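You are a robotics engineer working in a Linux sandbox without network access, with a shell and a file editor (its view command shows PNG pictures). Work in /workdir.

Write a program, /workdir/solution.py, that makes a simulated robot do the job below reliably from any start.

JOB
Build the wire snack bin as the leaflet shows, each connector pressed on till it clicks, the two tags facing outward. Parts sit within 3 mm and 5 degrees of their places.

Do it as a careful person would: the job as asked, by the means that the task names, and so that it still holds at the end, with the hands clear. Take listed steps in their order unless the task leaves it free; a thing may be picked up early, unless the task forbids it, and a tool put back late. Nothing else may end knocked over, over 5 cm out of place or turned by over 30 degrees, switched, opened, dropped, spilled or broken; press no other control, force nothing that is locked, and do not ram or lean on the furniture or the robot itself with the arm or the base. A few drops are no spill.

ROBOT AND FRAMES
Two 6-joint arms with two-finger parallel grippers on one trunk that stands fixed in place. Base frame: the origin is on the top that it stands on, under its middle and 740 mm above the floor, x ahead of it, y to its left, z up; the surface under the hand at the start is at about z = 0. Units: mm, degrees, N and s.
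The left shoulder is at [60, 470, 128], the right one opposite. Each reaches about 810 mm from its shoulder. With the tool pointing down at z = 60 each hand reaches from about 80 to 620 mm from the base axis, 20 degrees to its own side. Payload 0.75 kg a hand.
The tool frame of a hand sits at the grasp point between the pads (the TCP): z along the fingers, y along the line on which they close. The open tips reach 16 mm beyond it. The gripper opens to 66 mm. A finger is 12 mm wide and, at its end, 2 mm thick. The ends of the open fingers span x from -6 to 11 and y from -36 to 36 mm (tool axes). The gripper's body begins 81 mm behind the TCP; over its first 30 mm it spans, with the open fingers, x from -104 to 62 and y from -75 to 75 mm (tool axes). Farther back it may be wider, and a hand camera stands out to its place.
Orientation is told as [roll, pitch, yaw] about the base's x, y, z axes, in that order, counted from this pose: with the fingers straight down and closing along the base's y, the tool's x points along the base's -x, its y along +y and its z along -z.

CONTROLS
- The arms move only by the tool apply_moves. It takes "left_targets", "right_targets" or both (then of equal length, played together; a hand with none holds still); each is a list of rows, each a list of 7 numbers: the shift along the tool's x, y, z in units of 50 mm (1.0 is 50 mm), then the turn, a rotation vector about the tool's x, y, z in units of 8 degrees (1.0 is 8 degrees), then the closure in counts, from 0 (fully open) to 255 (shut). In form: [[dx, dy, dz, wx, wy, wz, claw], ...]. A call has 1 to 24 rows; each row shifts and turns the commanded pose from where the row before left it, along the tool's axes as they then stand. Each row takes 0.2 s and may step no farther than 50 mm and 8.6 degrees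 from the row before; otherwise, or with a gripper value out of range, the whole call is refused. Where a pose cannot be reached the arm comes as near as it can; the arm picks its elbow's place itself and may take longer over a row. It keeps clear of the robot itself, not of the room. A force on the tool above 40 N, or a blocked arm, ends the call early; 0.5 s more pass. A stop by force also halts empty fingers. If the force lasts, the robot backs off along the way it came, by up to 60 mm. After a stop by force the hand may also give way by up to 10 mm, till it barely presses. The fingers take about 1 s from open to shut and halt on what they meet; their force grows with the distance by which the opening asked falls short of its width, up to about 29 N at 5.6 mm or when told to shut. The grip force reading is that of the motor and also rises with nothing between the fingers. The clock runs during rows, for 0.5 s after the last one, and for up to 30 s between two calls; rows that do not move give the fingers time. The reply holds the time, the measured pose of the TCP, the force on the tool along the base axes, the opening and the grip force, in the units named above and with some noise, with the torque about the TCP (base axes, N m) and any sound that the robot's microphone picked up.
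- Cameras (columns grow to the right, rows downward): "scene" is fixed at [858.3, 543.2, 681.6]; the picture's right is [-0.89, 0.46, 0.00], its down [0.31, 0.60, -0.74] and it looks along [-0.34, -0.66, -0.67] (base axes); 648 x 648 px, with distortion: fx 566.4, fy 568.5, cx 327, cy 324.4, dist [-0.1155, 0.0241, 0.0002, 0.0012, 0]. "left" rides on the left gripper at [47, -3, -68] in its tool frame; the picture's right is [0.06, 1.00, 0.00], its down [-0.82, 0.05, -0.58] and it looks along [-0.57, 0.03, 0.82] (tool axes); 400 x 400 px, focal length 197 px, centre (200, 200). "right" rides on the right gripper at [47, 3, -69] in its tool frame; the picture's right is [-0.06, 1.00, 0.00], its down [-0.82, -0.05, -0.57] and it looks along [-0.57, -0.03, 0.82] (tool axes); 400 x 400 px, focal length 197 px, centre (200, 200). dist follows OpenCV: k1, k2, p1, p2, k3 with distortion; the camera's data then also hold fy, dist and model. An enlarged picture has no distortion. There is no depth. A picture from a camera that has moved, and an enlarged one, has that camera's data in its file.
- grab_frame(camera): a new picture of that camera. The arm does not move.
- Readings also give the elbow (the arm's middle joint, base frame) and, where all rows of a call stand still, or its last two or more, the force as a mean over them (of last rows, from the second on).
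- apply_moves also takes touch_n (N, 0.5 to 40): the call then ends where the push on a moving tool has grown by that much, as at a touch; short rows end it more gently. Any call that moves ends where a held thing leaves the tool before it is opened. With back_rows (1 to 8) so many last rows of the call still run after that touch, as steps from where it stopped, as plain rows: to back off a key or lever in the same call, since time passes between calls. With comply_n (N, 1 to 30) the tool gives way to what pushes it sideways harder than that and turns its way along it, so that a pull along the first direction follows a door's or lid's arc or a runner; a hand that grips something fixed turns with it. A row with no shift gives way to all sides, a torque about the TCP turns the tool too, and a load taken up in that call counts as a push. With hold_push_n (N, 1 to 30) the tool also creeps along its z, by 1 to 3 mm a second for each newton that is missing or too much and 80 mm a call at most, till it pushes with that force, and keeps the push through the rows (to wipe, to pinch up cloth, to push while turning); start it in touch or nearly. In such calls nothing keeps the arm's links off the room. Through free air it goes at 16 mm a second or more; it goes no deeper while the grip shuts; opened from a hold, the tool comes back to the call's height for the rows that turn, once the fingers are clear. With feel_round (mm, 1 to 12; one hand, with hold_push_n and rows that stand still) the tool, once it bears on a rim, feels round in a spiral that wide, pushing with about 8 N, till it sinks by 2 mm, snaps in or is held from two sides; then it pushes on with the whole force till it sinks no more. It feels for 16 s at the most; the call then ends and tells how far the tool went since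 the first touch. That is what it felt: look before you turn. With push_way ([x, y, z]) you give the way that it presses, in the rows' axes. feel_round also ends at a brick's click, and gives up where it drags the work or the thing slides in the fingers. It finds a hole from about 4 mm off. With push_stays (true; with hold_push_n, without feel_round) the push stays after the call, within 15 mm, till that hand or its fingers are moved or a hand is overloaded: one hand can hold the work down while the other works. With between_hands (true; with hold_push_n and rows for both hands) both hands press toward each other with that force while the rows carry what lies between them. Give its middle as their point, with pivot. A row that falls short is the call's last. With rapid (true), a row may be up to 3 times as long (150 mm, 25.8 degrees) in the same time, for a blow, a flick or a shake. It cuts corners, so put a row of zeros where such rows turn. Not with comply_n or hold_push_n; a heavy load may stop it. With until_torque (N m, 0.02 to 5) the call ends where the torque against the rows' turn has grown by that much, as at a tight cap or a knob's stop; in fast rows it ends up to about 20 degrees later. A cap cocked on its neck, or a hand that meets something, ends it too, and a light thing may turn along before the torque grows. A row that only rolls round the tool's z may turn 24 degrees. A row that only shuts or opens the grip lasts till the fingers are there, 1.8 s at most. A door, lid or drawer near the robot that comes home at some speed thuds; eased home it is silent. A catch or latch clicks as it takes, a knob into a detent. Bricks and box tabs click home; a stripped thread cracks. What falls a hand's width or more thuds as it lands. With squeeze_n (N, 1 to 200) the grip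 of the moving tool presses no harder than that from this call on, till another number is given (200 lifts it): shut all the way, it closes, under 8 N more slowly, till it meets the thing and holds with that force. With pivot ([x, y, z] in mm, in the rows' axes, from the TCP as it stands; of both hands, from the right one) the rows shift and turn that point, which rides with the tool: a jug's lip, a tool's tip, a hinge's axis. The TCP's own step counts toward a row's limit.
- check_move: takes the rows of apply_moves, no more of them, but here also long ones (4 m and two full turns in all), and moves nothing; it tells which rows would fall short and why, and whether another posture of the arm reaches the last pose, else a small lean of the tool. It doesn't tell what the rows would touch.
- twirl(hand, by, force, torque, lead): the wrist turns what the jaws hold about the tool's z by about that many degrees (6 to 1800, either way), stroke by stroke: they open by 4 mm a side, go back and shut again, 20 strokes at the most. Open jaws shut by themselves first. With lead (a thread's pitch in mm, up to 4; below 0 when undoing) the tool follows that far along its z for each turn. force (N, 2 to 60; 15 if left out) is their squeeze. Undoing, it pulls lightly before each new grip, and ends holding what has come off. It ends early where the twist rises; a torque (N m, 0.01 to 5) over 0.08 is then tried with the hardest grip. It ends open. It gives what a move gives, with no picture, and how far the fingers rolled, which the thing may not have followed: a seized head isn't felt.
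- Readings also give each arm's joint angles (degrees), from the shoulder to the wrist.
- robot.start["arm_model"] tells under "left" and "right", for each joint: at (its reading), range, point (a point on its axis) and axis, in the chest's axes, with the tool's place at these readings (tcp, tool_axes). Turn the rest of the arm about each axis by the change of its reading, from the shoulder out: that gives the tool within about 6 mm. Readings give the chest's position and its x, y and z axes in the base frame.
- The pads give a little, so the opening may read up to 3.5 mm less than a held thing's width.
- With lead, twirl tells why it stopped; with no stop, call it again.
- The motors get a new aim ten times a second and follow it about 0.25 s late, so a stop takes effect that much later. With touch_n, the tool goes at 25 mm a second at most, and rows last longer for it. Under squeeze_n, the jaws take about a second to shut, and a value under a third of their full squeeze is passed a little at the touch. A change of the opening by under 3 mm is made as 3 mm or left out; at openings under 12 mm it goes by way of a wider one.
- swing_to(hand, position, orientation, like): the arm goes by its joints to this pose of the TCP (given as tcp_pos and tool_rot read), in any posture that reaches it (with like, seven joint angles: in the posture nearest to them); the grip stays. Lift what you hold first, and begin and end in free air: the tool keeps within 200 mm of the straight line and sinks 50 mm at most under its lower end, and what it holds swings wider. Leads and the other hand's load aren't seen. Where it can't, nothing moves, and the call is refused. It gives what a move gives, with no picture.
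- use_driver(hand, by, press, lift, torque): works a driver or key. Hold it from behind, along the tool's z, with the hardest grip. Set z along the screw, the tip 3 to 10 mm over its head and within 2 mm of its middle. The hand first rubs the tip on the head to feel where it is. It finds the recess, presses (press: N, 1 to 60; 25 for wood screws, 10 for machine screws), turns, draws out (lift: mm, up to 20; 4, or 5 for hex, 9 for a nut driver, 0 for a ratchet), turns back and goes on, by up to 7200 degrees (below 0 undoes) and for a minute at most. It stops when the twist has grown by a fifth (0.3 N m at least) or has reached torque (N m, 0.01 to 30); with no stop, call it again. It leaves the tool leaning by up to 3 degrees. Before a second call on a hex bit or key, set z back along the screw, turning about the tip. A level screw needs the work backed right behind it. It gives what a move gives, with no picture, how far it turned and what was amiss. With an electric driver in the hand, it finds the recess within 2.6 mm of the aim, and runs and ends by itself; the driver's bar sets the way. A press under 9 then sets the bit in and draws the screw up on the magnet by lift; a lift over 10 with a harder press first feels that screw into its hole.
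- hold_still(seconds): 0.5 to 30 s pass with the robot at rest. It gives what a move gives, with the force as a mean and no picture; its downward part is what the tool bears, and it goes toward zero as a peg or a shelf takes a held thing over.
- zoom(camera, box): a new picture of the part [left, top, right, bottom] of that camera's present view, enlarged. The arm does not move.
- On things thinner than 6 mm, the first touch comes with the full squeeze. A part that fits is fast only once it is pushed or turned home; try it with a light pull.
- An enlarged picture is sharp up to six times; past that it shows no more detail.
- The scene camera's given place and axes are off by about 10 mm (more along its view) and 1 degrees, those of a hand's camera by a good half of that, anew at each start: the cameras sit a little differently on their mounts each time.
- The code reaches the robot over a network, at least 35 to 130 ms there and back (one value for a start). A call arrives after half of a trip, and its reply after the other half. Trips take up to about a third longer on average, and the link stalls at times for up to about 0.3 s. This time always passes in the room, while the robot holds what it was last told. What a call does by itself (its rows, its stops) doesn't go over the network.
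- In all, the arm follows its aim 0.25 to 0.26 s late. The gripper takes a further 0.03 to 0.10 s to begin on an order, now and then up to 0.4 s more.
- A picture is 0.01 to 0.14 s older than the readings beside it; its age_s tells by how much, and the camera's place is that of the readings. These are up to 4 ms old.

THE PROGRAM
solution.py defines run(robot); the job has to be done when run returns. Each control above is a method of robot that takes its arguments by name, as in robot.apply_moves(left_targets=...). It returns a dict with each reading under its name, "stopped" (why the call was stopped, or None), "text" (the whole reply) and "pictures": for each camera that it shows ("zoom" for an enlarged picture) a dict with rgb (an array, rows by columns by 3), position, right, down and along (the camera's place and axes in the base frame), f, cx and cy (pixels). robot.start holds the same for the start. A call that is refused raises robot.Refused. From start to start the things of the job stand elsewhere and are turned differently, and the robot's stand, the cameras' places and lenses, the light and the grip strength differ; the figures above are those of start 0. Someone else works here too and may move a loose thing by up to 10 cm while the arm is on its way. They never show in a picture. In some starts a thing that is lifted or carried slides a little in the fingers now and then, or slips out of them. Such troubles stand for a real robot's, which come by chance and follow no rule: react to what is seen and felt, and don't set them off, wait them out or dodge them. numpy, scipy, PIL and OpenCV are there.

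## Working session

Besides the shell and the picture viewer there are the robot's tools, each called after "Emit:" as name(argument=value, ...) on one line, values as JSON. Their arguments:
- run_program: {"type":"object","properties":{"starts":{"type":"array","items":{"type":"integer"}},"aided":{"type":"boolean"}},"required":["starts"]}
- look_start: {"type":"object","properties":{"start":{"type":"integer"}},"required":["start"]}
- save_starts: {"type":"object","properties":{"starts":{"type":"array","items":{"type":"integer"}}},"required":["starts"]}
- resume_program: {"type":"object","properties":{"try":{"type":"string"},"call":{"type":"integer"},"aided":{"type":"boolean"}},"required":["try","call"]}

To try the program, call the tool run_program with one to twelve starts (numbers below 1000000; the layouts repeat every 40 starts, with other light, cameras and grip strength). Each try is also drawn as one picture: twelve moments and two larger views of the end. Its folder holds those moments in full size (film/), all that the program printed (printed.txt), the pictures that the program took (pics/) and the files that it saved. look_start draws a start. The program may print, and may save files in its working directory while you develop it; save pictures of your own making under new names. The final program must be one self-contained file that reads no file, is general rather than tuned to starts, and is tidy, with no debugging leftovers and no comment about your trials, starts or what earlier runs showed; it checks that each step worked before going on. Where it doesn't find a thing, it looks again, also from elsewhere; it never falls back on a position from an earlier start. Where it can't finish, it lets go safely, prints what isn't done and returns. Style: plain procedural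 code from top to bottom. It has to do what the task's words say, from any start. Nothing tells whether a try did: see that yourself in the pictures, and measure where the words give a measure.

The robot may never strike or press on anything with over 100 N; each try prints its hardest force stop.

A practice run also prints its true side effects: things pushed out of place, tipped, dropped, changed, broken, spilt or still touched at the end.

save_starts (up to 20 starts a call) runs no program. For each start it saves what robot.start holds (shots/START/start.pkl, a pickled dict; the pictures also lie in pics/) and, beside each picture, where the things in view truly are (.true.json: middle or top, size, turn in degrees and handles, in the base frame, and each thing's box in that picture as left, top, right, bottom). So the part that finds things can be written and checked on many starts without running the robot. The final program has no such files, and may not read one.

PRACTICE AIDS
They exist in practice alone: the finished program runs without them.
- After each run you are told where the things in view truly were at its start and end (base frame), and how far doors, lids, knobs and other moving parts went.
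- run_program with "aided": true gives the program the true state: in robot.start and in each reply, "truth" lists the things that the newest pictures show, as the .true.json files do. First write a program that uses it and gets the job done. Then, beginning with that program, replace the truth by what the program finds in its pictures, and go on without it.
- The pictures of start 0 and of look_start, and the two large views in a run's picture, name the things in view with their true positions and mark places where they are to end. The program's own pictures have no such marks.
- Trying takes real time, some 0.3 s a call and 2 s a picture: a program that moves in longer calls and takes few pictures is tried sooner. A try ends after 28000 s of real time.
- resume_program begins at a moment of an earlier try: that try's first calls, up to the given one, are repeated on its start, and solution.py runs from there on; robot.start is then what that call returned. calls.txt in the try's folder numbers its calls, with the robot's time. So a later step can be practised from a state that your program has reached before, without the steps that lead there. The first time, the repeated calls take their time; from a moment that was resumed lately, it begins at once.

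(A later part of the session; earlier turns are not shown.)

```bash
cd /workdir; cat src/d_see.py
```

```text
# ------------------------------------------------------------------ pictures

WORK_MIDDLE, WORK_HALF = np.array([480.0, 30.0, 0.0]), np.array([260.0, 540.0])  # the table within reach
TURNS = 12  # directions in which lines are looked for
DARK = math.log(55 + 12)  # a wire does not show against anything darker
RESTING = (15, 15, 0.6, 0.2, 0.2, 8)  # doubt (mm, degrees) about the pose of a thing that stands on the table
IN_RACK, LOOSE = (2, 2, 1, 2, 1, 1), (8, 8, 8, 6, 6, 6)


def eye_of(room, camera):
    return room.scene_pose if camera == "scene" else room.arms[camera].tool @ room.arms[camera].mount


def new_view(room, camera, picture):
    """A picture with its camera's true pose, and the robot as it stood in it."""
    rgb = cv2.GaussianBlur(picture["rgb"].astype(np.float32), (0, 0), 0.7)
    T = eye_of(room, camera)
    robot = np.vstack([robot_balls(arm) for arm in room.arms.values()])
    robot = robot[length(robot[:, :3] - T[:3, 3]) > robot[:, 3] + 8]
    view = SimpleNamespace(camera=camera, rgb=rgb, logs=np.log(rgb + 12), gray=np.log(rgb.mean(axis=2) + 12),
                           taken_at=T, pose=T, doubt=np.array([1, 1, 1, 0.1, 0.1, 0.1]) * (2 if camera == "scene" else 1), f=picture["f"],
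                           centre=np.array([picture["cx"], picture["cy"]]) - 0.5, size=len(rgb), robot=robot, maps={})
    if camera not in room.white:
        room.white[camera] = table_colour(view)
    view.white = room.white[camera]
    return view


def look(room, camera, middle, half):
    """An enlarged picture of what lies within `half` mm of a point."""
    lens = room.lenses[camera]
    local = carry(inverse(eye_of(room, camera)), middle)
    slope = local[:2] / max(local[2], 1)
    size, bend = len(lens["rgb"]), 1 + lens.get("dist", [0])[0] * min(slope @ slope, 1)
    reach = round(np.clip(lens["f"] * half * (1 + slope @ slope) / length(local), size / 12 + 0.5, size / 2 - 1))
    x, y = np.clip([lens["cx"], lens["cy"]] + lens["f"] * slope * bend, reach, size - reach).round().astype(int).tolist()
    reply = room.robot.zoom(camera=camera, box=[x - reach, y - reach, x + reach, y + reach])
    return new_view(room, camera, reply["pictures"]["zoom"])


def table_colour(view):
    """The colour in which this camera shows the white table."""
    pixels = np.stack(np.meshgrid(*[np.linspace(2, view.size - 3, 50)] * 2), axis=-1)
    on_table = (np.abs(spot_at(view, pixels, 0) - WORK_MIDDLE)[..., :2] < 0.8 * WORK_HALF).all(axis=-1)
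    colours = sample(view.rgb, pixels)[on_table | (on_table.sum() < 50)]
    return np.median(colours[colours.min(axis=1) >= np.percentile(colours.min(axis=1), 55)], axis=0)


def project(view, points):
    """Pixels of base-frame points, and how many pixels a mm spans there."""
    local = carry(inverse(view.pose), points)
    scale = view.f / np.maximum(local[..., 2], 1.0)
    return view.centre + local[..., :2] * scale[..., None], scale


def sample(image, pixels):
    return cv2.remap(image, pixels.astype(np.float32), None, cv2.INTER_LINEAR, borderMode=cv2.BORDER_REPLICATE)


def depths(solids, eye, rays, shrink=0.0):
    """How far along each ray from the eye each solid begins; infinite where the ray misses it."""
    poses, halves, is_round = solids
    halves = halves[:, None] - shrink
    start, ray = carry(inverse(poses), eye)[:, None], rays @ poses[:, :3, :3] + 1e-9
    near, far = (-np.sign(ray) * halves - start) / ray, (np.sign(ray) * halves - start) / ray
    start, ray = start[is_round, :, :2], ray[is_round, :, :2]
    a, b = (ray ** 2).sum(-1), (ray * start).sum(-1)
    root = np.sqrt(np.maximum(b * b - a * ((start ** 2).sum(-1) - halves[is_round, :, 0] ** 2), 0))
    near[is_round, :, :2], far[is_round, :, :2] = ((-b - root) / a)[..., None], ((-b + root) / a)[..., None]
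    near = np.maximum(np.maximum(near[..., 0], near[..., 1]), np.maximum(near[..., 2], 0))
    return np.where(near + 1e-3 < np.minimum(np.minimum(far[..., 0], far[..., 1]), far[..., 2]), near, np.inf)


def free_sight(eye, rays, solids, balls):
    """How far the eye sees along each ray before a solid or a ball is in the way."""
    to_ball = balls[:, :3] - eye
    ahead = to_ball @ rays.T
    grazed = (ahead > 0) & ((to_ball ** 2).sum(-1)[:, None] - ahead ** 2 < (balls[:, 3:] + 1.5) ** 2)
    return np.minimum(depths(solids, eye, rays, 0.6).min(axis=0), np.where(grazed, ahead, np.inf).min(axis=0))


def in_sight(eye, points, solids, balls):
    return free_sight(eye, unit(points - eye), solids, balls) > length(points - eye) - 1.5


def rays_through(view, pixels):
    local = np.concatenate([(pixels - view.centre) / view.f, np.ones(pixels.shape[:-1] + (1,))], axis=-1)
    return unit(local) @ view.pose[:3, :3].T


def spot_at(view, pixels, height):
    """Where the rays through the pixels come down to that height."""
    rays = rays_through(view, pixels)
    return view.pose[:3, 3] + rays * ((height - view.pose[2, 3]) / np.minimum(rays[..., 2], -1e-3))[..., None]


def facing(eye, marks):
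    """Which marks face the eye; marks of an outline count only where they are one."""
    toward = unit(eye[..., None, :] - marks[:, AT])
    a, b = (marks[:, FACE_A] * toward).sum(-1), (marks[:, FACE_B] * toward).sum(-1)
    flat = (marks[:, FACE_A] == marks[:, FACE_B]).all(axis=1)
    edge = np.where(marks[:, OUTLINE] > 0, a * b < 0, np.maximum(a, b) > np.where(flat, 0.3, 0.05))
    return (edge | (marks[:, RADIUS] > 0)) & (np.abs((marks[:, ALONG] * toward).sum(-1)) < 0.95)


def visible(view, marks, solids):
    pixels, _ = project(view, marks[:, AT])
    eye = view.pose[:3, 3]
    shown = facing(eye, marks) & (pixels > 4).all(axis=1) & (pixels < view.size - 5).all(axis=1)
    shown &= (marks[:, AT] - eye) @ view.pose[:3, 2] > 25
    if shown.any():
        shown[shown] = in_sight(eye, marks[shown, AT], solids, view.robot)
    return shown


def wire_picture(view, wires):
    """For each pixel that a wire covers, how many pixels a mm spans on the nearest one."""
    stops = wires[:, None, :3] + np.linspace(0, 1, 6)[:, None] * (wires[:, None, 3:6] - wires[:, None, :3])
    pieces = np.stack([stops[:, :-1], stops[:, 1:]], axis=2).reshape(-1, 2, 3)
    ends, scale = project(view, pieces)
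    aside = unit(ends[:, 1] - ends[:, 0])[:, None, ::-1] * [1, -1] * (np.repeat(wires[:, 6], 5)[:, None] * scale)[..., None]
    corners = np.concatenate([ends + aside, (ends - aside)[:, ::-1]], axis=1)
    shown = (scale.max(axis=1) < view.f / 20) & (corners.max(axis=1) > 0).all(axis=1) & (corners.min(axis=1) < view.size).all(axis=1)
    picture = np.zeros((view.size, view.size), np.float32)
    for piece in sorted(np.flatnonzero(shown), key=lambda piece: scale[piece, 0]):
        cv2.fillConvexPoly(picture, (16 * corners[piece]).astype(np.int32), float(scale[piece].mean()), shift=4)
    return picture


def lines_at(view, marks):
    """The marks in a picture: pixels, pixels for a mm, directions along, directions across (outward at an edge)."""
    pixels, scale = project(view, marks[:, AT])
    along = unit(project(view, marks[:, AT] + marks[:, ALONG])[0] - pixels)
    across = along[:, ::-1] * [1, -1]
    outward = project(view, marks[:, AT] + marks[:, FACE_A] + marks[:, FACE_B])[0] - pixels
    return pixels, scale, along, across * np.where((across * outward).sum(1) < 0, -1, 1)[:, None]


def open_sides(view, marks, wires, reach):
    """On which sides a mark could show: no other wire is in front of it or within the reach of the search, and
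    beside a wire it is light enough. An edge minds only the wires in front."""
    pixels, scale, _, across = lines_at(view, marks)
    away = (marks[:, RADIUS] * scale + 1.6)[:, None] + np.outer(0.6 * reach * scale, np.linspace(0, 1, 5))
    spots = np.round(pixels[:, None] + np.multiply.outer([-1, 1], away[..., None] * across[:, None])).reshape(-1, 5, 2)
    covered, light = (sample(image, spots).reshape(2, -1, 5).max(axis=2) for image in (wires, view.gray))
    in_front = sample(wires, np.round(pixels[None]))[0] * (view.f / scale - 14) < view.f
    return np.where(marks[:, RADIUS] > 0, (covered == 0) & (light > DARK) & in_front, (covered <= 0.97 * scale).all(axis=0))


def tint(view, word):
    """How much each pixel has the colour of that tag, in light or shade; above 0.5 it is the tag's."""
    if word not in view.maps:
        red, green, blue = np.moveaxis(np.log(view.rgb / view.white + 0.03), 2, 0)
        if word == "sweet":
            strength = np.minimum(red - green, 0.8 * (red - green) + 1.3 * (blue - green)) - 0.2
        else:
            strength = green - blue - 1.3 * np.abs(red - green) - 0.24
        view.maps[word] = np.clip(0.5 + strength / 0.24, 0, 1).astype(np.float32)
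    return view.maps[word]


def measure(view, marks, sides, reach, word):
    """Looks across each mark for its wire or edge. Gives the pixels found, the directions across and which count."""
    pixels, scale, along, across = lines_at(view, marks)
    shares = np.linspace(-1, 1, 25)
    span = np.maximum(reach * scale, 1.5)[:, None]
    gap = np.maximum(np.maximum(0.2 * scale, 0.8)[:, None], span / 12)

    def rise(image, offset):
        line = pixels[:, None] + across[:, None] * (span * shares + offset)[..., None]
        beside, step = (along * np.maximum(0.6 * scale, 1)[:, None])[:, None], (across * gap)[:, None]
        return sum(sample(image, line + k * beside + step) - sample(image, line + k * beside - step)
                   for k in (-1, 0, 1)) / 3

    if word:
        strength = np.maximum(-rise(tint(view, word), 0), 0) / 3
    else:
        half = np.maximum(marks[:, RADIUS] * scale, 1.0)[:, None]
        flanks = np.maximum([-rise(view.gray, -half), rise(view.gray, half)], 0)
        dark = np.sqrt(np.where(sides[..., None], flanks, flanks[::-1]).prod(axis=0))
        strength = np.where(marks[:, RADIUS, None] > 0, dark, length(rise(view.logs, 0)) / 1.7)
    best = np.argmax(np.sqrt(strength) * np.exp(-0.4 * shares ** 2), axis=1)
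    rows, peak = np.arange(len(best)), np.clip(best, 1, len(shares) - 2)
    for _ in range(3):
        peak = np.clip(peak + np.argmax([strength[rows, peak + k] for k in (-1, 0, 1)], axis=0) - 1, 1, len(shares) - 2)
    before, top, after = (strength[rows, peak + k] for k in (-1, 0, 1))
    fraction = np.clip(0.5 * (before - after) / np.minimum(before - 2 * top + after, -1e-9), -1, 1)
    found = pixels + across * span * (shares[peak] + fraction / 12)[:, None]
    return found, across, (top > 0.045) & (top >= before) & (top >= after)


def marks_of(room, thing, apart_from=()):
    """The marks of a thing and of the grids fitted to it, in its own frame."""
    parts = [part for part in others(room, *apart_from) if part.base is thing and part.kind == "grid"]
    return np.vstack([thing.shape.marks] + [moved_marks(inverse(thing.pose) @ part.pose, part.shape.marks)
                                            for part in parts])


def observe(room, views, things, marks, reach):
    """What each view shows of each thing's marks."""
    scene = others(room, *things) + list(things)
    solids = solids_of(scene, opaque_only=True)
    wires = np.vstack([moved_wires(thing.pose, thing.shape.wires) for thing in scene])
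    sightings = []
    for v, view in enumerate(views):
        covered = wire_picture(view, wires)
        for t, thing in enumerate(things):
            placed = moved_marks(thing.pose, marks[t])
            shown = np.flatnonzero(visible(view, placed, solids))
            sides = open_sides(view, placed[shown], covered, reach) if len(shown) else np.zeros((2, 0), bool)
            shown, sides = shown[sides.any(axis=0)], sides[:, sides.any(axis=0)]
            if len(shown):
                found, across, counts = measure(view, placed[shown], sides, reach, thing.word)
                sightings.append(SimpleNamespace(view=v, thing=t, points=marks[t][shown, AT], found=found,
                                                 across=across, counts=counts))
    return sightings


def fit(room, views, things, doubts, reaches=(4, 2, 1)):
    """Moves the things, and the cameras as far as their poses are in doubt, till the marks lie on what the
    views show. The first camera counts the most. Gives for each thing how many marks show and which share fits."""
    marks = [marks_of(room, thing, things) for thing in things]
    doubts = [*doubts, 0.2 * views[0].doubt] + [view.doubt for view in views[1:]]
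    stiffness = ((np.array(doubts) * TO_RADIANS) ** -2).ravel()
    first_poses = [thing.pose for thing in things]
    steps = np.array([np.zeros(6)] * len(things) + [step_of(inverse(view.taken_at) @ view.pose) for view in views])
    for reach in reaches:
        sightings = observe(room, views, things, marks, reach)
        for _ in range(4):
            H, b = np.diag(stiffness), -stiffness * steps.ravel()
            for seen in sightings:
                view, M = views[seen.view], inverse(views[seen.view].pose) @ things[seen.thing].pose
                local = carry(M, seen.points)
                scale = view.f / local[:, 2]
                error = ((seen.found - view.centre - local[:, :2] * scale[:, None]) * seen.across).sum(1)
                pull = np.c_[seen.across, -(seen.across * local[:, :2]).sum(1) / local[:, 2]] * scale[:, None]
                own = pull @ M[:3, :3]
                J = np.c_[own, np.cross(seen.points, own), -pull, -np.cross(local, pull)]
                weight = seen.counts / (1 + (error / np.maximum(0.45 * reach * scale, 0.6)) ** 2) ** 2
                weight /= np.maximum(0.4, 0.3 * scale) ** 2
                at = np.r_[6 * seen.thing + np.arange(6), 6 * (len(things) + seen.view) + np.arange(6)]
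                H[np.ix_(at, at)] += J.T @ (J * weight[:, None])
                b[at] += J.T @ (weight * error)
                seen.fits = seen.counts & (np.abs(error) < np.maximum(0.55 * scale, 0.7))
            steps += np.linalg.solve(H, b).reshape(-1, 6)
            for t, thing in sorted(enumerate(things), key=lambda pair: pair[1].base is not None):
                move_thing(room, thing, first_poses[t] @ nudge(steps[t]))
            for view, step in zip(views, steps[len(things):]):
                view.pose = view.taken_at @ nudge(step)
    fits = [np.concatenate([[]] + [seen.fits for seen in sightings if seen.thing == t]) for t in range(len(things))]
    return [(len(each), each.sum() / max(len(each), 1)) for each in fits]


# ------------------------------------------------------------------ searching a picture


def line_maps(view, wires, scale):
    """For each direction, how strongly a dark wire (or else an edge) runs through or near each pixel."""
    key = (wires, round(2 * math.log2(scale)))
    if key not in view.maps:
        blur = max((1.2 if wires else 0.7) * scale, 0.6)
        image = cv2.GaussianBlur(view.gray if wires else view.logs, (0, 0), blur)
        orders = ((2, 0), (1, 1), (0, 2)) if wires else ((1, 0), (0, 1))
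        slopes = [cv2.Sobel(image, cv2.CV_32F, *order) for order in orders]
        power = []
        for angle in np.arange(TURNS) * math.pi / TURNS:
            x, y = -math.sin(angle), math.cos(angle)
            if wires:
                power.append((x * x * slopes[0] + 2 * x * y * slopes[1] + y * y * slopes[2]) * (blur ** 2 + 1) / 0.5)
            else:
                power.append(np.sqrt(cv2.transform((x * slopes[0] + y * slopes[1]) ** 2, np.ones((1, 3))))
                             * math.hypot(blur, 1) / 1.6)
        maps = []
        for k in range(TURNS):
            lines = np.clip(power[k] - np.abs(power[k - TURNS // 2]), 0, 1)
            lines = cv2.GaussianBlur(lines, (0, 0), max(scale, 0.7))
            maps.append((lines - 0.7 * cv2.blur(lines, (int(20 * scale) | 1,) * 2)).astype(np.float16))
        view.maps[key] = np.pad(np.array(maps)[:, 1:-1, 1:-1], ((0, 0), (1, 1), (1, 1)))
    return view.maps[key]


def map_cells(view, points, directions):
    """Direction, row and column under which the maps list lines through the points."""
    pixels, _ = project(view, points)
    ways = np.round(bearing(project(view, points + directions)[0] - pixels) * TURNS / 180).astype(int) % TURNS
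    columns, rows = np.moveaxis(np.clip(np.round(pixels), 0, view.size - 1).astype(int), -1, 0)
    return ways, rows, columns


def line_strength(view, maps, points, directions):
    return maps[map_cells(view, points, directions)].astype(np.float32)


def best_pose(room, views, thing, poses):
    """The one among nearby poses at which the thing's marks meet the most lines."""
    solids, marks = solids_of(others(room, thing), opaque_only=True), thing.shape.marks
    total = np.zeros(len(poses))
    for view in views:
        eye = view.pose[:3, 3]
        shown = facing(carry(inverse(poses), eye), marks) & in_sight(eye, carry(thing.pose, marks[:, AT]), solids, view.robot)
        maps = line_maps(view, thing.kind == "grid", project(view, thing.pose[:3, 3])[1])
        directions = marks[:, ALONG] @ np.swapaxes(poses[:, :3, :3], 1, 2)
        total += (line_strength(view, maps, carry(poses, marks[:, AT]), directions) * shown).sum(axis=1)
    return poses[np.argmax(total)]


def align(room, views, thing, reach=9.0):
    """Slides each picture till the thing's marks meet the most lines."""
    marks = moved_marks(thing.pose, marks_of(room, thing))
    x, y = every(*[np.arange(-reach, reach + 0.1, 0.75)] * 2)
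    for view in views:
        shown = marks[visible(view, marks, solids_of(room.things, opaque_only=True))]
        slides, total = np.c_[x, y] @ view.pose[:3, :2].T, np.zeros(len(x))
        for wires in set(shown[:, RADIUS] > 0):
            some = shown[(shown[:, RADIUS] > 0) == wires]
            maps = line_maps(view, wires, np.median(project(view, some[:, AT])[1]))
            total += line_strength(view, maps, some[:, AT] - slides[:, None], some[:, ALONG]).sum(axis=1)
        view.pose = pose(p=slides[np.argmax((total + 1) * (1 - 0.012 * np.hypot(x, y)))]) @ view.pose


def locate(room, views, thing, doubt=RESTING):
    """Finds a thing that is a few millimetres from where it is thought to be, in the first camera's frame."""
    align(room, views, thing)
    return fit(room, views, [thing], [doubt], (3, 2, 1.2))[0]


def sweep(view, marks, stances, middle, half, step, count, mask=None):
    """Slides the marks, in each of the given stances, over a part of the table; gives the best poses.
    With a mask, only poses count whose middle shows within it."""
    cells = np.ceil(np.array(half) / step).astype(int)
    pad = math.ceil(length(marks[:, AT]).max() / step) + 1
    x, y = (middle[i] + step * np.arange(-cells[i] - pad, cells[i] + pad + 1) for i in range(2))
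    table = np.stack([*np.meshgrid(x, y, indexing="ij"), np.zeros((len(x), len(y)))], axis=-1)
    scale = project(view, np.array([middle[0], middle[1], 0]))[1]
    layers, scores, spots = {}, [], table[pad:-pad, pad:-pad]
    for stance in stances:
        placed = moved_marks(stance, marks)
        placed = placed[facing(view.pose[:3, 3] - [middle[0], middle[1], 0], placed)]
        heights = np.round(placed[:, 2] / step).astype(int)
        ways = np.round(placed[:, ALONG] * np.where(placed[:, ALONG] @ [1, 0.01, 3] < 0, -4, 4)[:, None]).astype(int)
        total = np.zeros(2 * cells + 1, np.float32)
        for (i, k), height, way, radius in zip(np.round(placed[:, :2] / step).astype(int) + pad, heights, ways,
                                               placed[:, RADIUS]):
            key = (bool(radius > 0), height, *way)
            if key not in layers:
                layers[key] = line_strength(view, line_maps(view, key[0], scale), table + height * step * EZ, way / 4)
            total += layers[key][i:i + total.shape[0], k:k + total.shape[1]]
        if mask is not None:
            total *= sample(mask, project(view, spots + stance[:3, 3])[0])
        scores.append(total / max(len(placed), 1))
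    scores, found = np.array(scores), []
    for _ in range(count):
        stance, i, k = np.unravel_index(np.argmax(scores), scores.shape)
        found.append(shift(*spots[i, k]) @ stances[stance])
        scores[:, length(spots - spots[i, k]) < 8 * step] = -1
    return found
```

```bash
cd /workdir; cat src/g_survey.py; sed -n 95,180p src/b_parts.py; cat exp/devlog.py
```

```text
# ------------------------------------------------------------------ taking stock and calibrating


def add_thing(room, kind, T=np.eye(4), base=None):
    room.things.append(new_thing(kind, T, base=base))
    return room.things[-1]


def level_scene(room, view, things):
    """Corrects the scene camera's height and tilt by things that stand on the table."""
    if view.camera == "scene":
        view.doubt = np.array([60, 60, 80, 5, 5, 5])
        fit(room, [view], things, [RESTING] * len(things), (5, 3, 1.5))
        room.scene_pose = view.pose


def survey(room):
    """Clears the view and finds the floor, the rack of grids, the leaflet and the board."""
    for arm in room.arms.values():
        resync(room, arm)
        place = np.r_[arm.tool[:2, 3], 340]
        raised = joints_for(arm.side, tool_pose(place, bearing(place - SHOULDER[arm.side]), 35), arm.q)
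        follow(room, arm, [np.r_[raised[:5], arm.q[5]]] if np.isfinite(raised).all() else [], keep=0)
        park(room, arm)
    room.floor = add_thing(room, "floor")
    view = find_big(room, room.floor, np.arange(0, 180, 2), WORK_MIDDLE, WORK_HALF, 0.75, doubt=(30, 30, 30, 2, 2, 8))
    room.floor.pose = pose(about(2, bearing(room.floor.pose[:3, 0])),
                           spot_at(view, project(view, room.floor.pose[:3, 3])[0], 0))
    level_scene(room, view, [room.floor])
    room.rack = add_thing(room, "rack")
    for slot in RACK_SLOTS:
        add_thing(room, "grid", slot, room.rack)
    view = find_big(room, room.rack, np.arange(-90, 90, 2), WORK_MIDDLE, WORK_HALF, 0.62)
    level_scene(room, view, [room.floor, room.rack])
    find_big(room, add_thing(room, "leaflet"), np.arange(-45, 45), np.array([280, 30, 100]), (160, 400), 0.5,
             doubt=(15, 15, 2, 0.3, 2, 5))
    find_big(room, add_thing(room, "board"), np.arange(0, 360, 2), WORK_MIDDLE, WORK_HALF, 0.2)


def solve_calibration(room, sightings, first_floor):
    """Finds the joints' offsets, the cameras' mounts and the floor's place that explain all sightings of it."""
    feet = np.c_[FEET, np.zeros(len(FEET))]
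    doubt = np.array([20, 20, 1.5] + [1.5, 1.5, 1.5, 3, 3, 3, 5, 5, 5, 0.5, 0.5, 0.5] * 2)

    def unpack(x):
        return (shift(x[0], x[1]) @ first_floor @ spin(2, x[2]),
                {side: (own[:6], room.arms[side].told_mount @ nudge(own[6:] * TO_RADIANS))
                 for side, own in zip(SIDES, x[3:].reshape(2, 12))})

    def errors(x):
        floor, arms = unpack(x)
        listed = [0.8 * x / doubt]
        for side, reading, seen in sightings:
            expected = carry(inverse(forward(side, reading + arms[side][0]) @ arms[side][1]) @ floor, feet)
            listed.append(((unit(expected) - unit(carry(seen, feet))) * length(expected)[:, None]).ravel())
        return np.concatenate(listed)

    solution = least_squares(errors, room.calibration, loss="soft_l1", f_scale=1.5, x_scale=doubt, ftol=1e-5)
    room.calibration = solution.x
    floor, arms = unpack(solution.x)
    for side, arm in room.arms.items():
        arm.q = arm.q - arm.offset + arms[side][0]
        arm.offset, arm.mount = arms[side]
        arm.tool = forward(side, arm.q)
    change = floor @ inverse(room.floor.pose)
    room.scene_pose = change @ room.scene_pose
    for thing in room.things:
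        thing.pose = change @ thing.pose
    return np.sqrt((solution.fun[len(doubt):].reshape(len(sightings), -1) ** 2).mean(axis=1))


def calibrate(room):
    """Each hand's camera looks at the floor from postures as unlike each other as may be."""
    sightings, floor, first_floor = [], room.floor, room.floor.pose
    for arm in room.arms.values():
        options = viewpoints(room, arm, floor.pose[:3, 3], 200, 430, 3000)
        visited, seen_before = [], len(sightings)
        while len(sightings) < seen_before + 9:
            if len(visited) == min(15, len(options)):
                raise Setback(f"the {arm.side} hand's camera does not find the floor")
            novelty = cdist(options * [2, 1.5, 1.5, 1, 1, 0.6], np.array(visited or [arm.q]) * [2, 1.5, 1.5, 1, 1, 0.6])
            visited.append(options[np.argmax(novelty.min(axis=1)) if visited else np.argmin(novelty)])
            travel(room, arm, visited[-1], FULL_OPENING)
            known = floor.pose
            view = look(room, arm.side, known[:3, 3], 190)
            share = search(room, view, floor, bearing(known[:3, 0]) + np.arange(-8, 9, 2), known[:3, 3], (55, 55),
                           heights=(-16, -8, 0, 8, 16), doubt=(30, 30, 30, 5, 5, 8))
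            seen, floor.pose = inverse(view.taken_at) @ floor.pose, known
            log('cal share', share)
            if share > 0.84:
                sightings.append((arm.side, arm.q - arm.offset, seen))
                misfit = solve_calibration(room, sightings, first_floor)
                log("calibration", arm.side, misfit * 10, brief(floor.pose))
                if misfit.max() > 1.3:
                    solve_calibration(room, sightings[:-1], first_floor)
                    raise Setback("the floor has moved")
        park(room, arm)
    log("calibrated", room.calibration)


def find_parts(room):
    """Looks for the parts that are not known: where one was lost, round the board, then all over."""
    middles = room.lost_at + [things_of(room, "board")[0].pose[:3, 3]] + [WORK_MIDDLE + y * EY for y in (0, -380, 380)]
    areas = [(outlooks(room, middle, 225), middle) for middle in middles]
    for _, (outlook, middle) in itertools.product(range(3), areas):
        view = next(outlook, None) if any(missing(room, kind) for kind in PARTS) else None
        if view is not None:
            if missing(room, "grid"):
                find_grid(room, view)
            if missing(room, "connector"):
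                find_connectors(room, view, middle, 225)
            for word in WORDS:
                find_tag(room, view, word)
    room.lost_at = []


def new_room(robot):
    start = robot.start
    room = SimpleNamespace(robot=robot, arms={side: new_arm(start, side) for side in SIDES}, lenses=start["pictures"],
                           scene_pose=camera_pose(start["pictures"]["scene"]), white={}, calibration=np.zeros(27),
                           things=[], lost_at=[], failed=[], seats=SEATS, grasps={}, floor=None, rack=None, prepared=False, floor_placed=False, clicks=0, margin=45.0, unrest=0.0,
                           chance=np.random.default_rng(0))
    take_in(room, start)
    return room
                          solid((-135, 0, 55), (60, 211, 55))], moved_wires(leaning, panels)),
    }


SHAPES = make_shapes()
LETTERING = solid((0, -5.5, -5.5), (18, 0.2, 4))
RACK_SLOTS = np.array([pose(about(2, 90), (37.0 * place, 0, 67)) for place in range(-3, 4)])
HOOKS = np.array([pose(about(2, way), (-98, y, 36)) for y in (-45, 45) for way in (-90, 90)])  # tags on the board's fins
PARTS = ("grid", "connector", "tag")


def new_seat(stage, kind, place, word=None):
    return SimpleNamespace(stage=stage, kind=kind, place=place, word=word)


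# The seats by the leaflet's steps. Their places are in the floor's frame, the front toward -y.
WORDS = ("sweet", "salty")
SEATS = ([new_seat(2, "grid", shift(x, 62.5, 63)) for x in (-62.5, 62.5)]
         + [new_seat(3, "grid", shift(x, 0, 63) @ spin(2, 90)) for x in (0, -125, 125)]
         + [new_seat(4, "grid", shift(x, -62.5, 63)) for x in (-62.5, 62.5)]
         + [new_seat(5, "connector", shift(x, y, 116)) for x, y in FEET]
         + [new_seat(6, "tag", shift(x, -62.5, 111), word) for x, word in zip((-62.5, 62.5), WORDS)])


def new_thing(kind, T, word=None, base=None):
    """`base` is the thing that it is fitted to and moves with, `word` is what a tag says."""
    return SimpleNamespace(kind=kind, shape=SHAPES[kind], pose=T, word=word, base=base, seat=None, clicked=False, presses=0)


def things_of(room, kind):
    return [thing for thing in room.things if thing.kind == kind]


def missing(room, kind):
    return len(things_of(room, kind)) < sum(seat.kind == kind for seat in SEATS)


def part_on(room, seat):
    return next((thing for thing in room.things if thing.seat is seat), None)


def holder_of(room, thing):
    return next((arm for arm in room.arms.values() if arm.held is thing), None)


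def move_thing(room, thing, T):
    change = T @ inverse(thing.pose)
    for part in room.things:
        if part.base is thing:
            part.pose = change @ part.pose
    thing.pose = T


def others(room, *things):
    return [thing for thing in room.things if all(thing is not left_out for left_out in things)]


def forget(room, thing):
    """Notes that a part has to be looked for."""
    log("FORGET", thing.kind, brief(thing.pose))
    room.things = others(room, thing)
    room.lost_at.append(thing.pose[:3, 3] * [1, 1, 0])


def solids_of(things, opaque_only=False):
    """The robot's post and the things' solids as arrays: poses, half sizes, roundness."""
    listed = [(thing.pose @ s.pose, s.half, s.is_round) for thing in things for s in thing.shape.solids
              if s.opaque or not opaque_only]
    return [np.array(column) for column in zip((shift(z=900), (30, 30, 900), True), *listed)]


def gaps(solids, balls, plenty=60.0, table=True):
    """The gap between each ball and the nearest solid or the table."""
    flat = balls.reshape(-1, 4)
    gap = np.minimum(flat[:, 2] - flat[:, 3], plenty) if table else np.full(len(flat), float(plenty))
    reach = cdist(solids[0][:, :3, 3], flat[:, :3]) - flat[:, 3]
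    for T, half, is_round, away in zip(*solids, reach):
        near = np.flatnonzero(away < np.linalg.norm(half) + gap)
        if len(near):
            local = np.abs((flat[near, :3] - T[:3, 3]) @ T[:3, :3])
            if is_round:
                local[:, 0], local[:, 1] = length(local[:, :2]), 0
            beyond = local - half
            distance = length(np.maximum(beyond, 0)) + np.minimum(beyond.max(axis=1), 0)
            gap[near] = np.minimum(gap[near], distance - flat[near, 3])
    return gap.reshape(balls.shape[:-1])

# ---- development logging
import pickle, time as _time, os as _os, traceback as _tb, base64 as _b64
LOG = []
_logf = open('log.txt', 'w')
_t0 = _time.time()
def _fmt(x):
    if isinstance(x, np.ndarray): return np.round(x, 1).tolist() if x.dtype.kind == 'f' else x.tolist()
    if isinstance(x, (float, np.floating)): return round(float(x), 2)
    if isinstance(x, (list, tuple)): return [_fmt(y) for y in x]
    return x
def log(*a):
    print(f'[{len(LOG)-1}|{_time.time()-_t0:.0f}|{_time.process_time():.0f}]', *[_fmt(x) for x in a], file=_logf, flush=True)
def brief(T):
    return np.round(np.r_[T[:3, 3], Rotation.from_matrix(T[:3, :3]).as_euler('xyz', degrees=True)], 1)
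class Logged:
    def __init__(self, robot):
        self.r = robot; self.start = robot.start; self.Refused = robot.Refused
        LOG.append(('start', {}, self.strip(robot.start)))
    def strip(self, r):
        d = {k: v for k, v in r.items() if k not in ('pictures', 'text')}
        d['text'] = ''
        d['pictures'] = {c: {k: v for k, v in p.items() if k != 'rgb'} for c, p in r.get('pictures', {}).items()}
        return d
    def __getattr__(self, name):
        f = getattr(self.r, name)
        def call(**k):
            try: r = f(**k)
            except self.Refused as e:
                log('REFUSED', name, str(e)); raise
            LOG.append((name, k, self.strip(r)))
            if name not in ('zoom', 'grab_frame'):
                x = [l for l in r['text'].split('\n') if l and not l.startswith(('time', 'left_', 'right_', 'chest', 'hardest press', 'left joints allow', 'right joints allow'))]
                if x: log('  TEXT', name, x)
            return r
        return call
def save_log():
    pickle.dump(LOG, open('log.pkl', 'wb'))
def checkpoint(room, name=''):
    """Saves the room, so that a try can be resumed from here."""
    d = {k: v for k, v in vars(room).items() if k not in ('robot', 'lenses', 'grasps')}
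    shapes = [t.shape for t in room.things]
    for t in room.things: t.shape = None
    pickle.dump(d, open(f'room_{len(LOG)-1:04d}.pkl', 'wb'))
    for t, s in zip(room.things, shapes): t.shape = s
    log('CHECKPOINT', name)
def true_of(thing):
    """The truth nearest to a thing, from the newest picture (aided runs only)."""
    for l in LOG[::-1]:
        if l[2].get('truth') and l[2]['pictures']:
            ts = [t for t in l[2]['truth'] if thing.kind in t['name']]
            if not ts: return None
            t = min(ts, key=lambda t: np.linalg.norm(t['centre'] - thing.pose[:3, 3]))
            return ['off', thing.pose[:3, 3] - t['centre'], 'yaw', bearing(thing.pose[:3, 0]), t['yaw'], 'tilt', np.degrees(np.arccos(min(1, thing.pose[2, 2]))), t['tilt']]
def restored(robot):
    import zlib
    room = SimpleNamespace(**pickle.loads(zlib.decompress(_b64.b64decode(SAVED))))
    room.robot, room.grasps = Logged(robot), {}; room.failed = getattr(room, "failed", [])
    for t in room.things: t.shape = SHAPES[t.kind]
    room.lenses = {c: room.robot.grab_frame(camera=c)['pictures'][c] for c in ('scene', 'left', 'right')}
    LOG[0][2]['pictures'] = {c: {k: v for k, v in p.items() if k != 'rgb'} for c, p in room.lenses.items()}
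    checkpoint(room, 'calibrated (restored)')
    return room
```

```bash
cd /workdir; cat src/h_plan.py
```

```text
# ------------------------------------------------------------------ choosing grasps
# A part gets to its seat by a chain of holds (an arm and a grasp). From one hold to the next it is
# handed over in the air or put down on the table.

LIFT, HOVER, BACK_OFF, PRESS_GAP = 34.0, 22.0, 45.0, 8.0
PAD = 6.5  # from the TCP to the middle of the pads
DROP = {"grid": 0.0, "connector": 6.0, "tag": 3.0}  # how far above its seat a part is let go


def grasp(R, point, depth, opening, width, cost=0.0, sink=0.0):
    """Both ways round of the pinch that has the tool's point (0, 0, depth) at `point` of the part.
    The hand goes `sink` deeper if nothing holds it up."""
    return [(pose(R @ about(2, flip), point) @ shift(z=-depth), opening, width, cost, sink) for flip in (0, 180)]


def grid_grasps():
    """In the grid's plane the fingers reach past the frame and pinch a thin wire.
    Square to it they pinch the frame, with one fingertip in a cell."""
    ways = []
    for edge in about(1, (0, 90, 180, 270)):
        for x, tilt in itertools.product((-33.6, -11.2, 11.2, 33.6), range(-60, 61, 15)):
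            ways += grasp(edge @ about(1, tilt) @ TOOL_DOWN, edge @ (x, 0, 43), PAD, 22, 1.8,
                          abs(x) / 120 + (tilt / 90) ** 2)
        for x, tilt, face in itertools.product((-22.4, 0, 22.4), (-34, -17, 0, 17, 34), (-90, 90)):
            ways += grasp(edge @ about(0, face) @ about(1, tilt) @ TOOL_DOWN, edge @ (x, 0, 56), 15.2 + abs(tilt) / 9,
                          20, 3.0, 1.2 + abs(x) / 120 + (tilt / 50) ** 2, 5 + abs(tilt) / 17)
    return ways


def connector_grasps():
    """Across the body between its slots: from above, and from the side or from below if it has fallen over."""
    return [way for corner in (45, 135, 225, 315) for aside in (-30, -12, 0, 12, 30)
            for tilt in (0, 15, 28, 40, 50, 58, 90, 125, 145, 165, 180)
            for way in grasp(about(2, corner + aside) @ about(1, -tilt) @ TOOL_DOWN, (0, 0, 3 * np.sign(90 - tilt)), 10,
                             48, 34.8, abs(aside) / 40 + min(tilt / 60, 1) ** 4)[:1 + (35 < tilt < 150)]]


def tag_grasps():
    """Across the bar's thickness; across the width, at the bar or in the middle; across the length."""
    ways = [way for x in (-12, 0, 12) for tilt in range(-75, 76, 15)
            for way in grasp(about(1, tilt) @ TOOL_DOWN, (x, 0, 15.5), 10, 24, 10, abs(x) / 60 + (tilt / 110) ** 2)]
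    for lean in range(-30, 136, 15):
        R = about(0, lean) @ about(2, 90) @ TOOL_DOWN
        y = 3.5 - 6 * abs(R[2, 2]) if lean > 20 else 0
        ways += grasp(R, (0, y, 10.5 + 6 * abs(R[1, 2])), 16, 56, 43, 0.4)
        ways += grasp(R, (0, y, 0), 16, 56, 43, 0.3) if lean > 40 else []
    for swing in range(-45, 46, 15):
        ways += grasp(about(2, swing) @ about(0, -90), (0, 3.5 - 6 * abs(math.sin(math.radians(swing))), 0), 16, 54, 41, 0.5)
    return ways


def presses():
    """The shut fingers with their lowest corner a little above a point."""
    ways = []
    for heading, tilt, flip in itertools.product(range(0, 360, 10), range(6, 61, 6), (0, 180)):
        corner = shift(6 if flip == 0 else -6, 0, 16)
        ways.append((tool_pose(PRESS_GAP * EZ, heading, tilt) @ spin(2, flip) @ inverse(corner), 0, 0, (tilt / 50) ** 2, 0))
    return ways


def airy_costs(room, side, tools):
    """How hard it is for an arm to hold its tool at these poses, high above the table, and to back off from there."""
    q = joints_for(side, np.stack([tools, tools @ shift(z=-BACK_OFF)]))
    cost = posture_cost(q).max(axis=0) + np.where((tools[..., 2, 2] < 0.1) & (SIGN[side] * tools[..., 1, 2] > 0), 0, np.inf)
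    fair = np.isfinite(cost)
    links = arm_balls(side, q[:, fair], PALM[-4:])
    cost[fair] += crowding(gaps(solids_of(things_of(room, "leaflet")), links).min(axis=(0, 2)) / 4)
    return cost


def meeting_costs(room, grasps):
    """For each grasp of the left hand and each of the right: the cost of handing over, and where to meet."""
    y, yaw, lean, roll = every((-60, 0, 60), (70, 90, 110, 250, 270, 290), (-25, 0, 25), range(0, 360, 30))
    meetings = pose(about(2, yaw) @ about(0, lean) @ about(1, roll), np.c_[np.full(len(y), 440), y, np.full(len(y), 290)])
    left, right = (airy_costs(room, side, meetings[:, None] @ grasps.pose) for side in SIDES)
    best = np.array([np.argmin(column[:, None] + right, axis=0) for column in left.T])
    cost = left[best, np.arange(len(best))[:, None]] + right[best, np.arange(len(best))]
    fingers = moved_balls(grasps.pose, grasps.hand[:, :-len(PALM):2])
    palms = [moved_balls(grasps.pose @ shift(z=-back), grasps.hand[:, -len(PALM):]) for back in np.linspace(0, BACK_OFF, 3)]
    standing, passing = np.hstack([fingers, palms[0]]), np.hstack([fingers, *palms])
    crowded = np.zeros_like(cost)
    for own, row, fair in zip(passing, crowded, np.isfinite(cost) | np.isfinite(cost.T)):
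        row[fair] = crowding(gap_between(standing[fair], own).min(axis=1, initial=99) / 5)
    return cost + np.maximum(crowded, crowded.T), meetings[best]


def grasps_for(room, kind):
    """The grasps of a kind of part, or the presses; the palms are made bigger to keep their distance."""
    if kind not in room.grasps:
        listed = {"grid": grid_grasps, "connector": connector_grasps, "tag": tag_grasps, "press": presses}[kind]()
        poses, openings, widths, costs, sinks = map(np.array, zip(*listed))
        hands = np.array([hand_balls(opening) for opening in openings])
        hands[:, -len(PALM):, 3] += 12 if kind == "press" else 5
        grasps = SimpleNamespace(pose=poses, opening=openings, width=widths, cost=costs, sink=sinks, hand=hands)
        if kind != "press":
            far_away = shift(1000, 0, 1000)
            palms = moved_balls(far_away @ poses, hands[:, -len(PALM):])
            grasps.cost[gaps(solids_of([new_thing(kind, far_away)]), palms).min(axis=1) < 0] = np.inf
            grasps.swap, grasps.meeting = meeting_costs(room, grasps)
        room.grasps[kind] = grasps
    return room.grasps[kind]


def crowding(gap):
    """The cost of working with so small a gap."""
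    return np.where(gap > 0.8, 2 * np.maximum(1 - gap / 7, 0) ** 2, np.inf)


def ways_at(tools, rise):
    """The tool's poses at a part, lifted from there and backed off from there."""
    return np.stack([tools, shift(z=rise) @ tools, tools @ shift(z=-BACK_OFF)])


def reach_costs(side, tools, rise):
    q = joints_for(side, ways_at(tools, rise))
    cost = posture_cost(q)
    return np.where(np.abs(q - q[0]).max(axis=(0, -1)) < 45, 0.7 * cost[0] + 0.3 * cost.max(axis=0), np.inf)


def best_hold(room, grasps, places, rise, leave_out=(), limit=np.inf):
    """The cheapest of the grasps that serves at all these places: its cost, the arm and its number."""
    tools, best = np.array(places)[:, None] @ grasps.pose, (limit, None, None)
    for arm in room.arms.values():
        cost = reach_costs(arm.side, tools, rise).max(axis=0) + grasps.cost
        cost += room.chance.uniform(0, room.unrest, len(cost))
        for some in np.array_split(np.argsort(cost), len(cost) // 12):
            some = some[cost[some] < best[0]]
            if len(some):
                q = joints_for(arm.side, ways_at(tools[:, some], rise))
                total = cost[some] + crowding(clearance(room, arm, q, grasps.hand[some], leave_out, False).min(axis=(0, 1)))
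                if total.min() < best[0]:
                    best = (total.min(), arm, some[np.argmin(total)])
    return best


def rests_for(room, thing):
    """Where a connector or a tag may wait for another grasp: on a free part of the table, a connector also on a
    free seat. Gives pairs of a pose and the seat, if it is one."""
    if thing.kind == "grid":
        return []
    step, turns, lying = (30, (0, 30, 60), shift(z=10)) if thing.kind == "connector" else \
        (45, range(0, 360, 30), shift(z=5.5) @ spin(0, -90))
    x, y = every(range(290, 590, step), range(-240, 480, step))
    around = solids_of(others(room, thing))
    free = np.all([gaps(around, np.c_[x, y, 0 * x + z, 0 * x], table=False) > 42 for z in (8, 70)], axis=0)
    rests = [(shift(*spot) @ spin(2, turned) @ lying, None) for spot in np.c_[x, y][free] for turned in turns]
    return rests + [(shift(z=DROP[thing.kind]) @ room.floor.pose @ seat.place, seat) for seat in room.seats
                    if seat.kind == thing.kind == "connector" and part_on(room, seat) is None]


def cheapest_chain(cost, swap, sources, sinks):
    """The nodes of the cheapest chain, and its cost. The first nodes are the holds, the others the places."""
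    count = len(swap)
    places, holds = np.nonzero(np.isfinite(cost))
    left, right = np.nonzero(np.isfinite(swap))
    graph = coo_matrix((np.r_[cost[places, holds] + 0.8, swap[left, right] + 1.5],
                        (np.r_[places + 2 * count, left], np.r_[holds, right + count])), shape=(len(cost) + 2 * count,) * 2)
    totals, before, _ = dijkstra(graph.tocsr(), False, sources, return_predecessors=True, min_only=True)
    nodes = [sinks[np.argmin(totals[sinks])]]
    while before[nodes[0]] >= 0:
        nodes.insert(0, before[nodes[0]])
    return nodes, totals[nodes[-1]]


def clear_chain(room, thing, grasps, places, rises, sources, sinks):
    """The cheapest chain whose holds have room at their places. Room is worked out only where a chain leads."""
    count, tools = len(grasps.pose), places[:, None] @ grasps.pose
    cost = np.array([np.hstack([reach_costs(side, row, rise) + grasps.cost for side in SIDES])
                     for row, rise in zip(tools, rises)])
    failures = 0.7 * np.bincount([node for kind, node in room.failed if kind == thing.kind], minlength=2 * count)
    cost += room.chance.uniform(0, room.unrest / 2, cost.shape) + failures
    swap, checked = grasps.swap + failures[:count, None] + failures[count:], set()
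    while True:
        nodes, total = cheapest_chain(cost, swap, sources, 2 * count + sinks)
        visits = {(max(pair) - 2 * count, min(pair) // count) for pair in zip(nodes, nodes[1:]) if max(pair) >= 2 * count}
        if visits <= checked:
            return nodes, total
        for place, hand in visits - checked:
            row = cost[place, hand * count:(hand + 1) * count]
            fair = np.isfinite(row)
            q = joints_for(SIDES[hand], ways_at(tools[place, fair], rises[place]))
            gap = clearance(room, room.arms[SIDES[hand]], q, grasps.hand[fair], [thing], False).min(axis=0)
            row[fair] += crowding(np.maximum(gap, np.minimum(gap + 0.8 * room.unrest, 0.9)))
        checked |= visits


def hold_of(grasps, arm, number):
    return SimpleNamespace(arm=arm, tool=grasps.pose[number], opening=grasps.opening[number],
                           width=grasps.width[number], sink=grasps.sink[number])


def plan(room, thing, seat):
    """The next step on the cheapest way of bringing the thing to its seat."""
    grasps, holder = SimpleNamespace(**vars(grasps_for(room, thing.kind))), holder_of(room, thing)
    arms, count, drop = list(room.arms.values()), len(grasps.pose), DROP[thing.kind]
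    goals = [(T, seat) for T in shift(z=drop) @ room.floor.pose @ seat.place @ thing.shape.alike]
    source = 2 * count + len(goals)
    if holder:
        nearest = np.argmin(sum(apart(grasps.pose, inverse(holder.grip))) + grasps.cost)
        grasps.pose = grasps.pose.copy()
        grasps.pose[nearest] = inverse(holder.grip)
        source = nearest + count * arms.index(holder)
    stops = goals + [(first_free(room, thing, np.outer(np.arange(0, 16, 0.5), EZ)), None)] * (holder is None)
    for with_rests in (False, True):
        stops += rests_for(room, thing) if with_rests else []
        rises = [HOVER - drop] * len(goals) + [LIFT] * (len(stops) - len(goals))
        nodes, total = clear_chain(room, thing, grasps, np.array([T for T, _ in stops]), rises, [source], np.arange(len(goals)))
        if total < (3.0 if holder else 4.5):
            break
    log("plan", thing.kind, "cost", total, "of", len(stops), [(SIDES[n // count], int(n % count), brief(grasps.pose[n % count])) if n < 2 * count else brief(stops[n - 2 * count][0]) for n in nodes])
    if not np.isfinite(total):
        raise Setback(f"no grasp brings the {thing.kind} to its place")
    step, *later = [hold_of(grasps, arms[node // count], node % count) for node in nodes if node < 2 * count]
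    step.node = nodes[holder is None]
    if holder is None:
        step.action = "pick"
    elif nodes[1] < 2 * count:
        step.action, step.next, step.node = "hand over", later[0], nodes[1]
        step.place = grasps.meeting[min(nodes[:2]), max(nodes[:2]) - count]
    else:
        step.place, step.seat = stops[nodes[1] - 2 * count]
        step.action = "fit" if step.seat else "put down"
    return step


def beside_bin(room):
    return [thing for thing in others(room, room.floor) if thing.seat is None]


def building_cost(room, T, limit):
    """How hard the seats are to reach with the floor at T; it stops counting at the limit."""
    parts = [new_thing(seat.kind, T @ seat.place) for seat in SEATS]
    around, total = beside_bin(room) + [new_thing("floor", T)], 0.0
    for number in sorted(range(len(parts)), key=lambda number: -abs(parts[number].pose[0, 3] - 470)):
        trial, part = SimpleNamespace(**{**vars(room), "things": around + parts[:number]}), parts[number]
        cost, arm, _ = best_hold(trial, grasps_for(room, part.kind), [shift(z=DROP[part.kind]) @ part.pose],
                                 HOVER - DROP[part.kind], limit=math.sqrt(limit - total))
        if arm is None:
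            return np.inf
        total += cost ** 2
    return total


def place_for_floor(room):
    """Where the floor is to stand for the work, and which way its front is to be."""
    start = room.floor.pose
    x, y, turned = every(range(-90, 61, 15), range(-60, 61, 20), range(-60, 61, 12))
    goals = pose(about(2, turned) @ start[:3, :3], start[:3, 3] + np.c_[x, y, 0 * x])
    far = np.hypot(x, y)
    effort = 3 * (far + np.abs(turned) > 0) + far / 20 + np.abs(turned) / 12 + 15 * ((far > 45) | (np.abs(turned) > 25))
    solids, feet = solids_of(beside_bin(room)), room.floor.shape.balls
    flips = spin(2, (0,) if any(thing.seat for thing in room.things) else (0, 180))
    least_gap = min(gaps(solids, moved_balls(start, feet), table=False).min() - 1, 12)
    best = (200.0, None, None)
    for number in np.argsort(effort):
        way = np.array([blend(start, goals[number], share) for share in (0.25, 0.5, 0.75, 1)])
        if effort[number] < best[0] and gaps(solids, moved_balls(way, feet), table=False).min() > least_gap:
            for flip in flips:
                cost = effort[number] + building_cost(room, goals[number] @ flip, best[0] - effort[number])
                if cost < best[0]:
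                    best = (cost, goals[number], flip)
    if best[1] is None:
        raise Setback("there is no place at which the hands reach all of the bin")
    log("floor place", best[0], step_of(inverse(start) @ best[1]) / TO_RADIANS, brief(best[1] @ best[2]))
    return best[1:]
```

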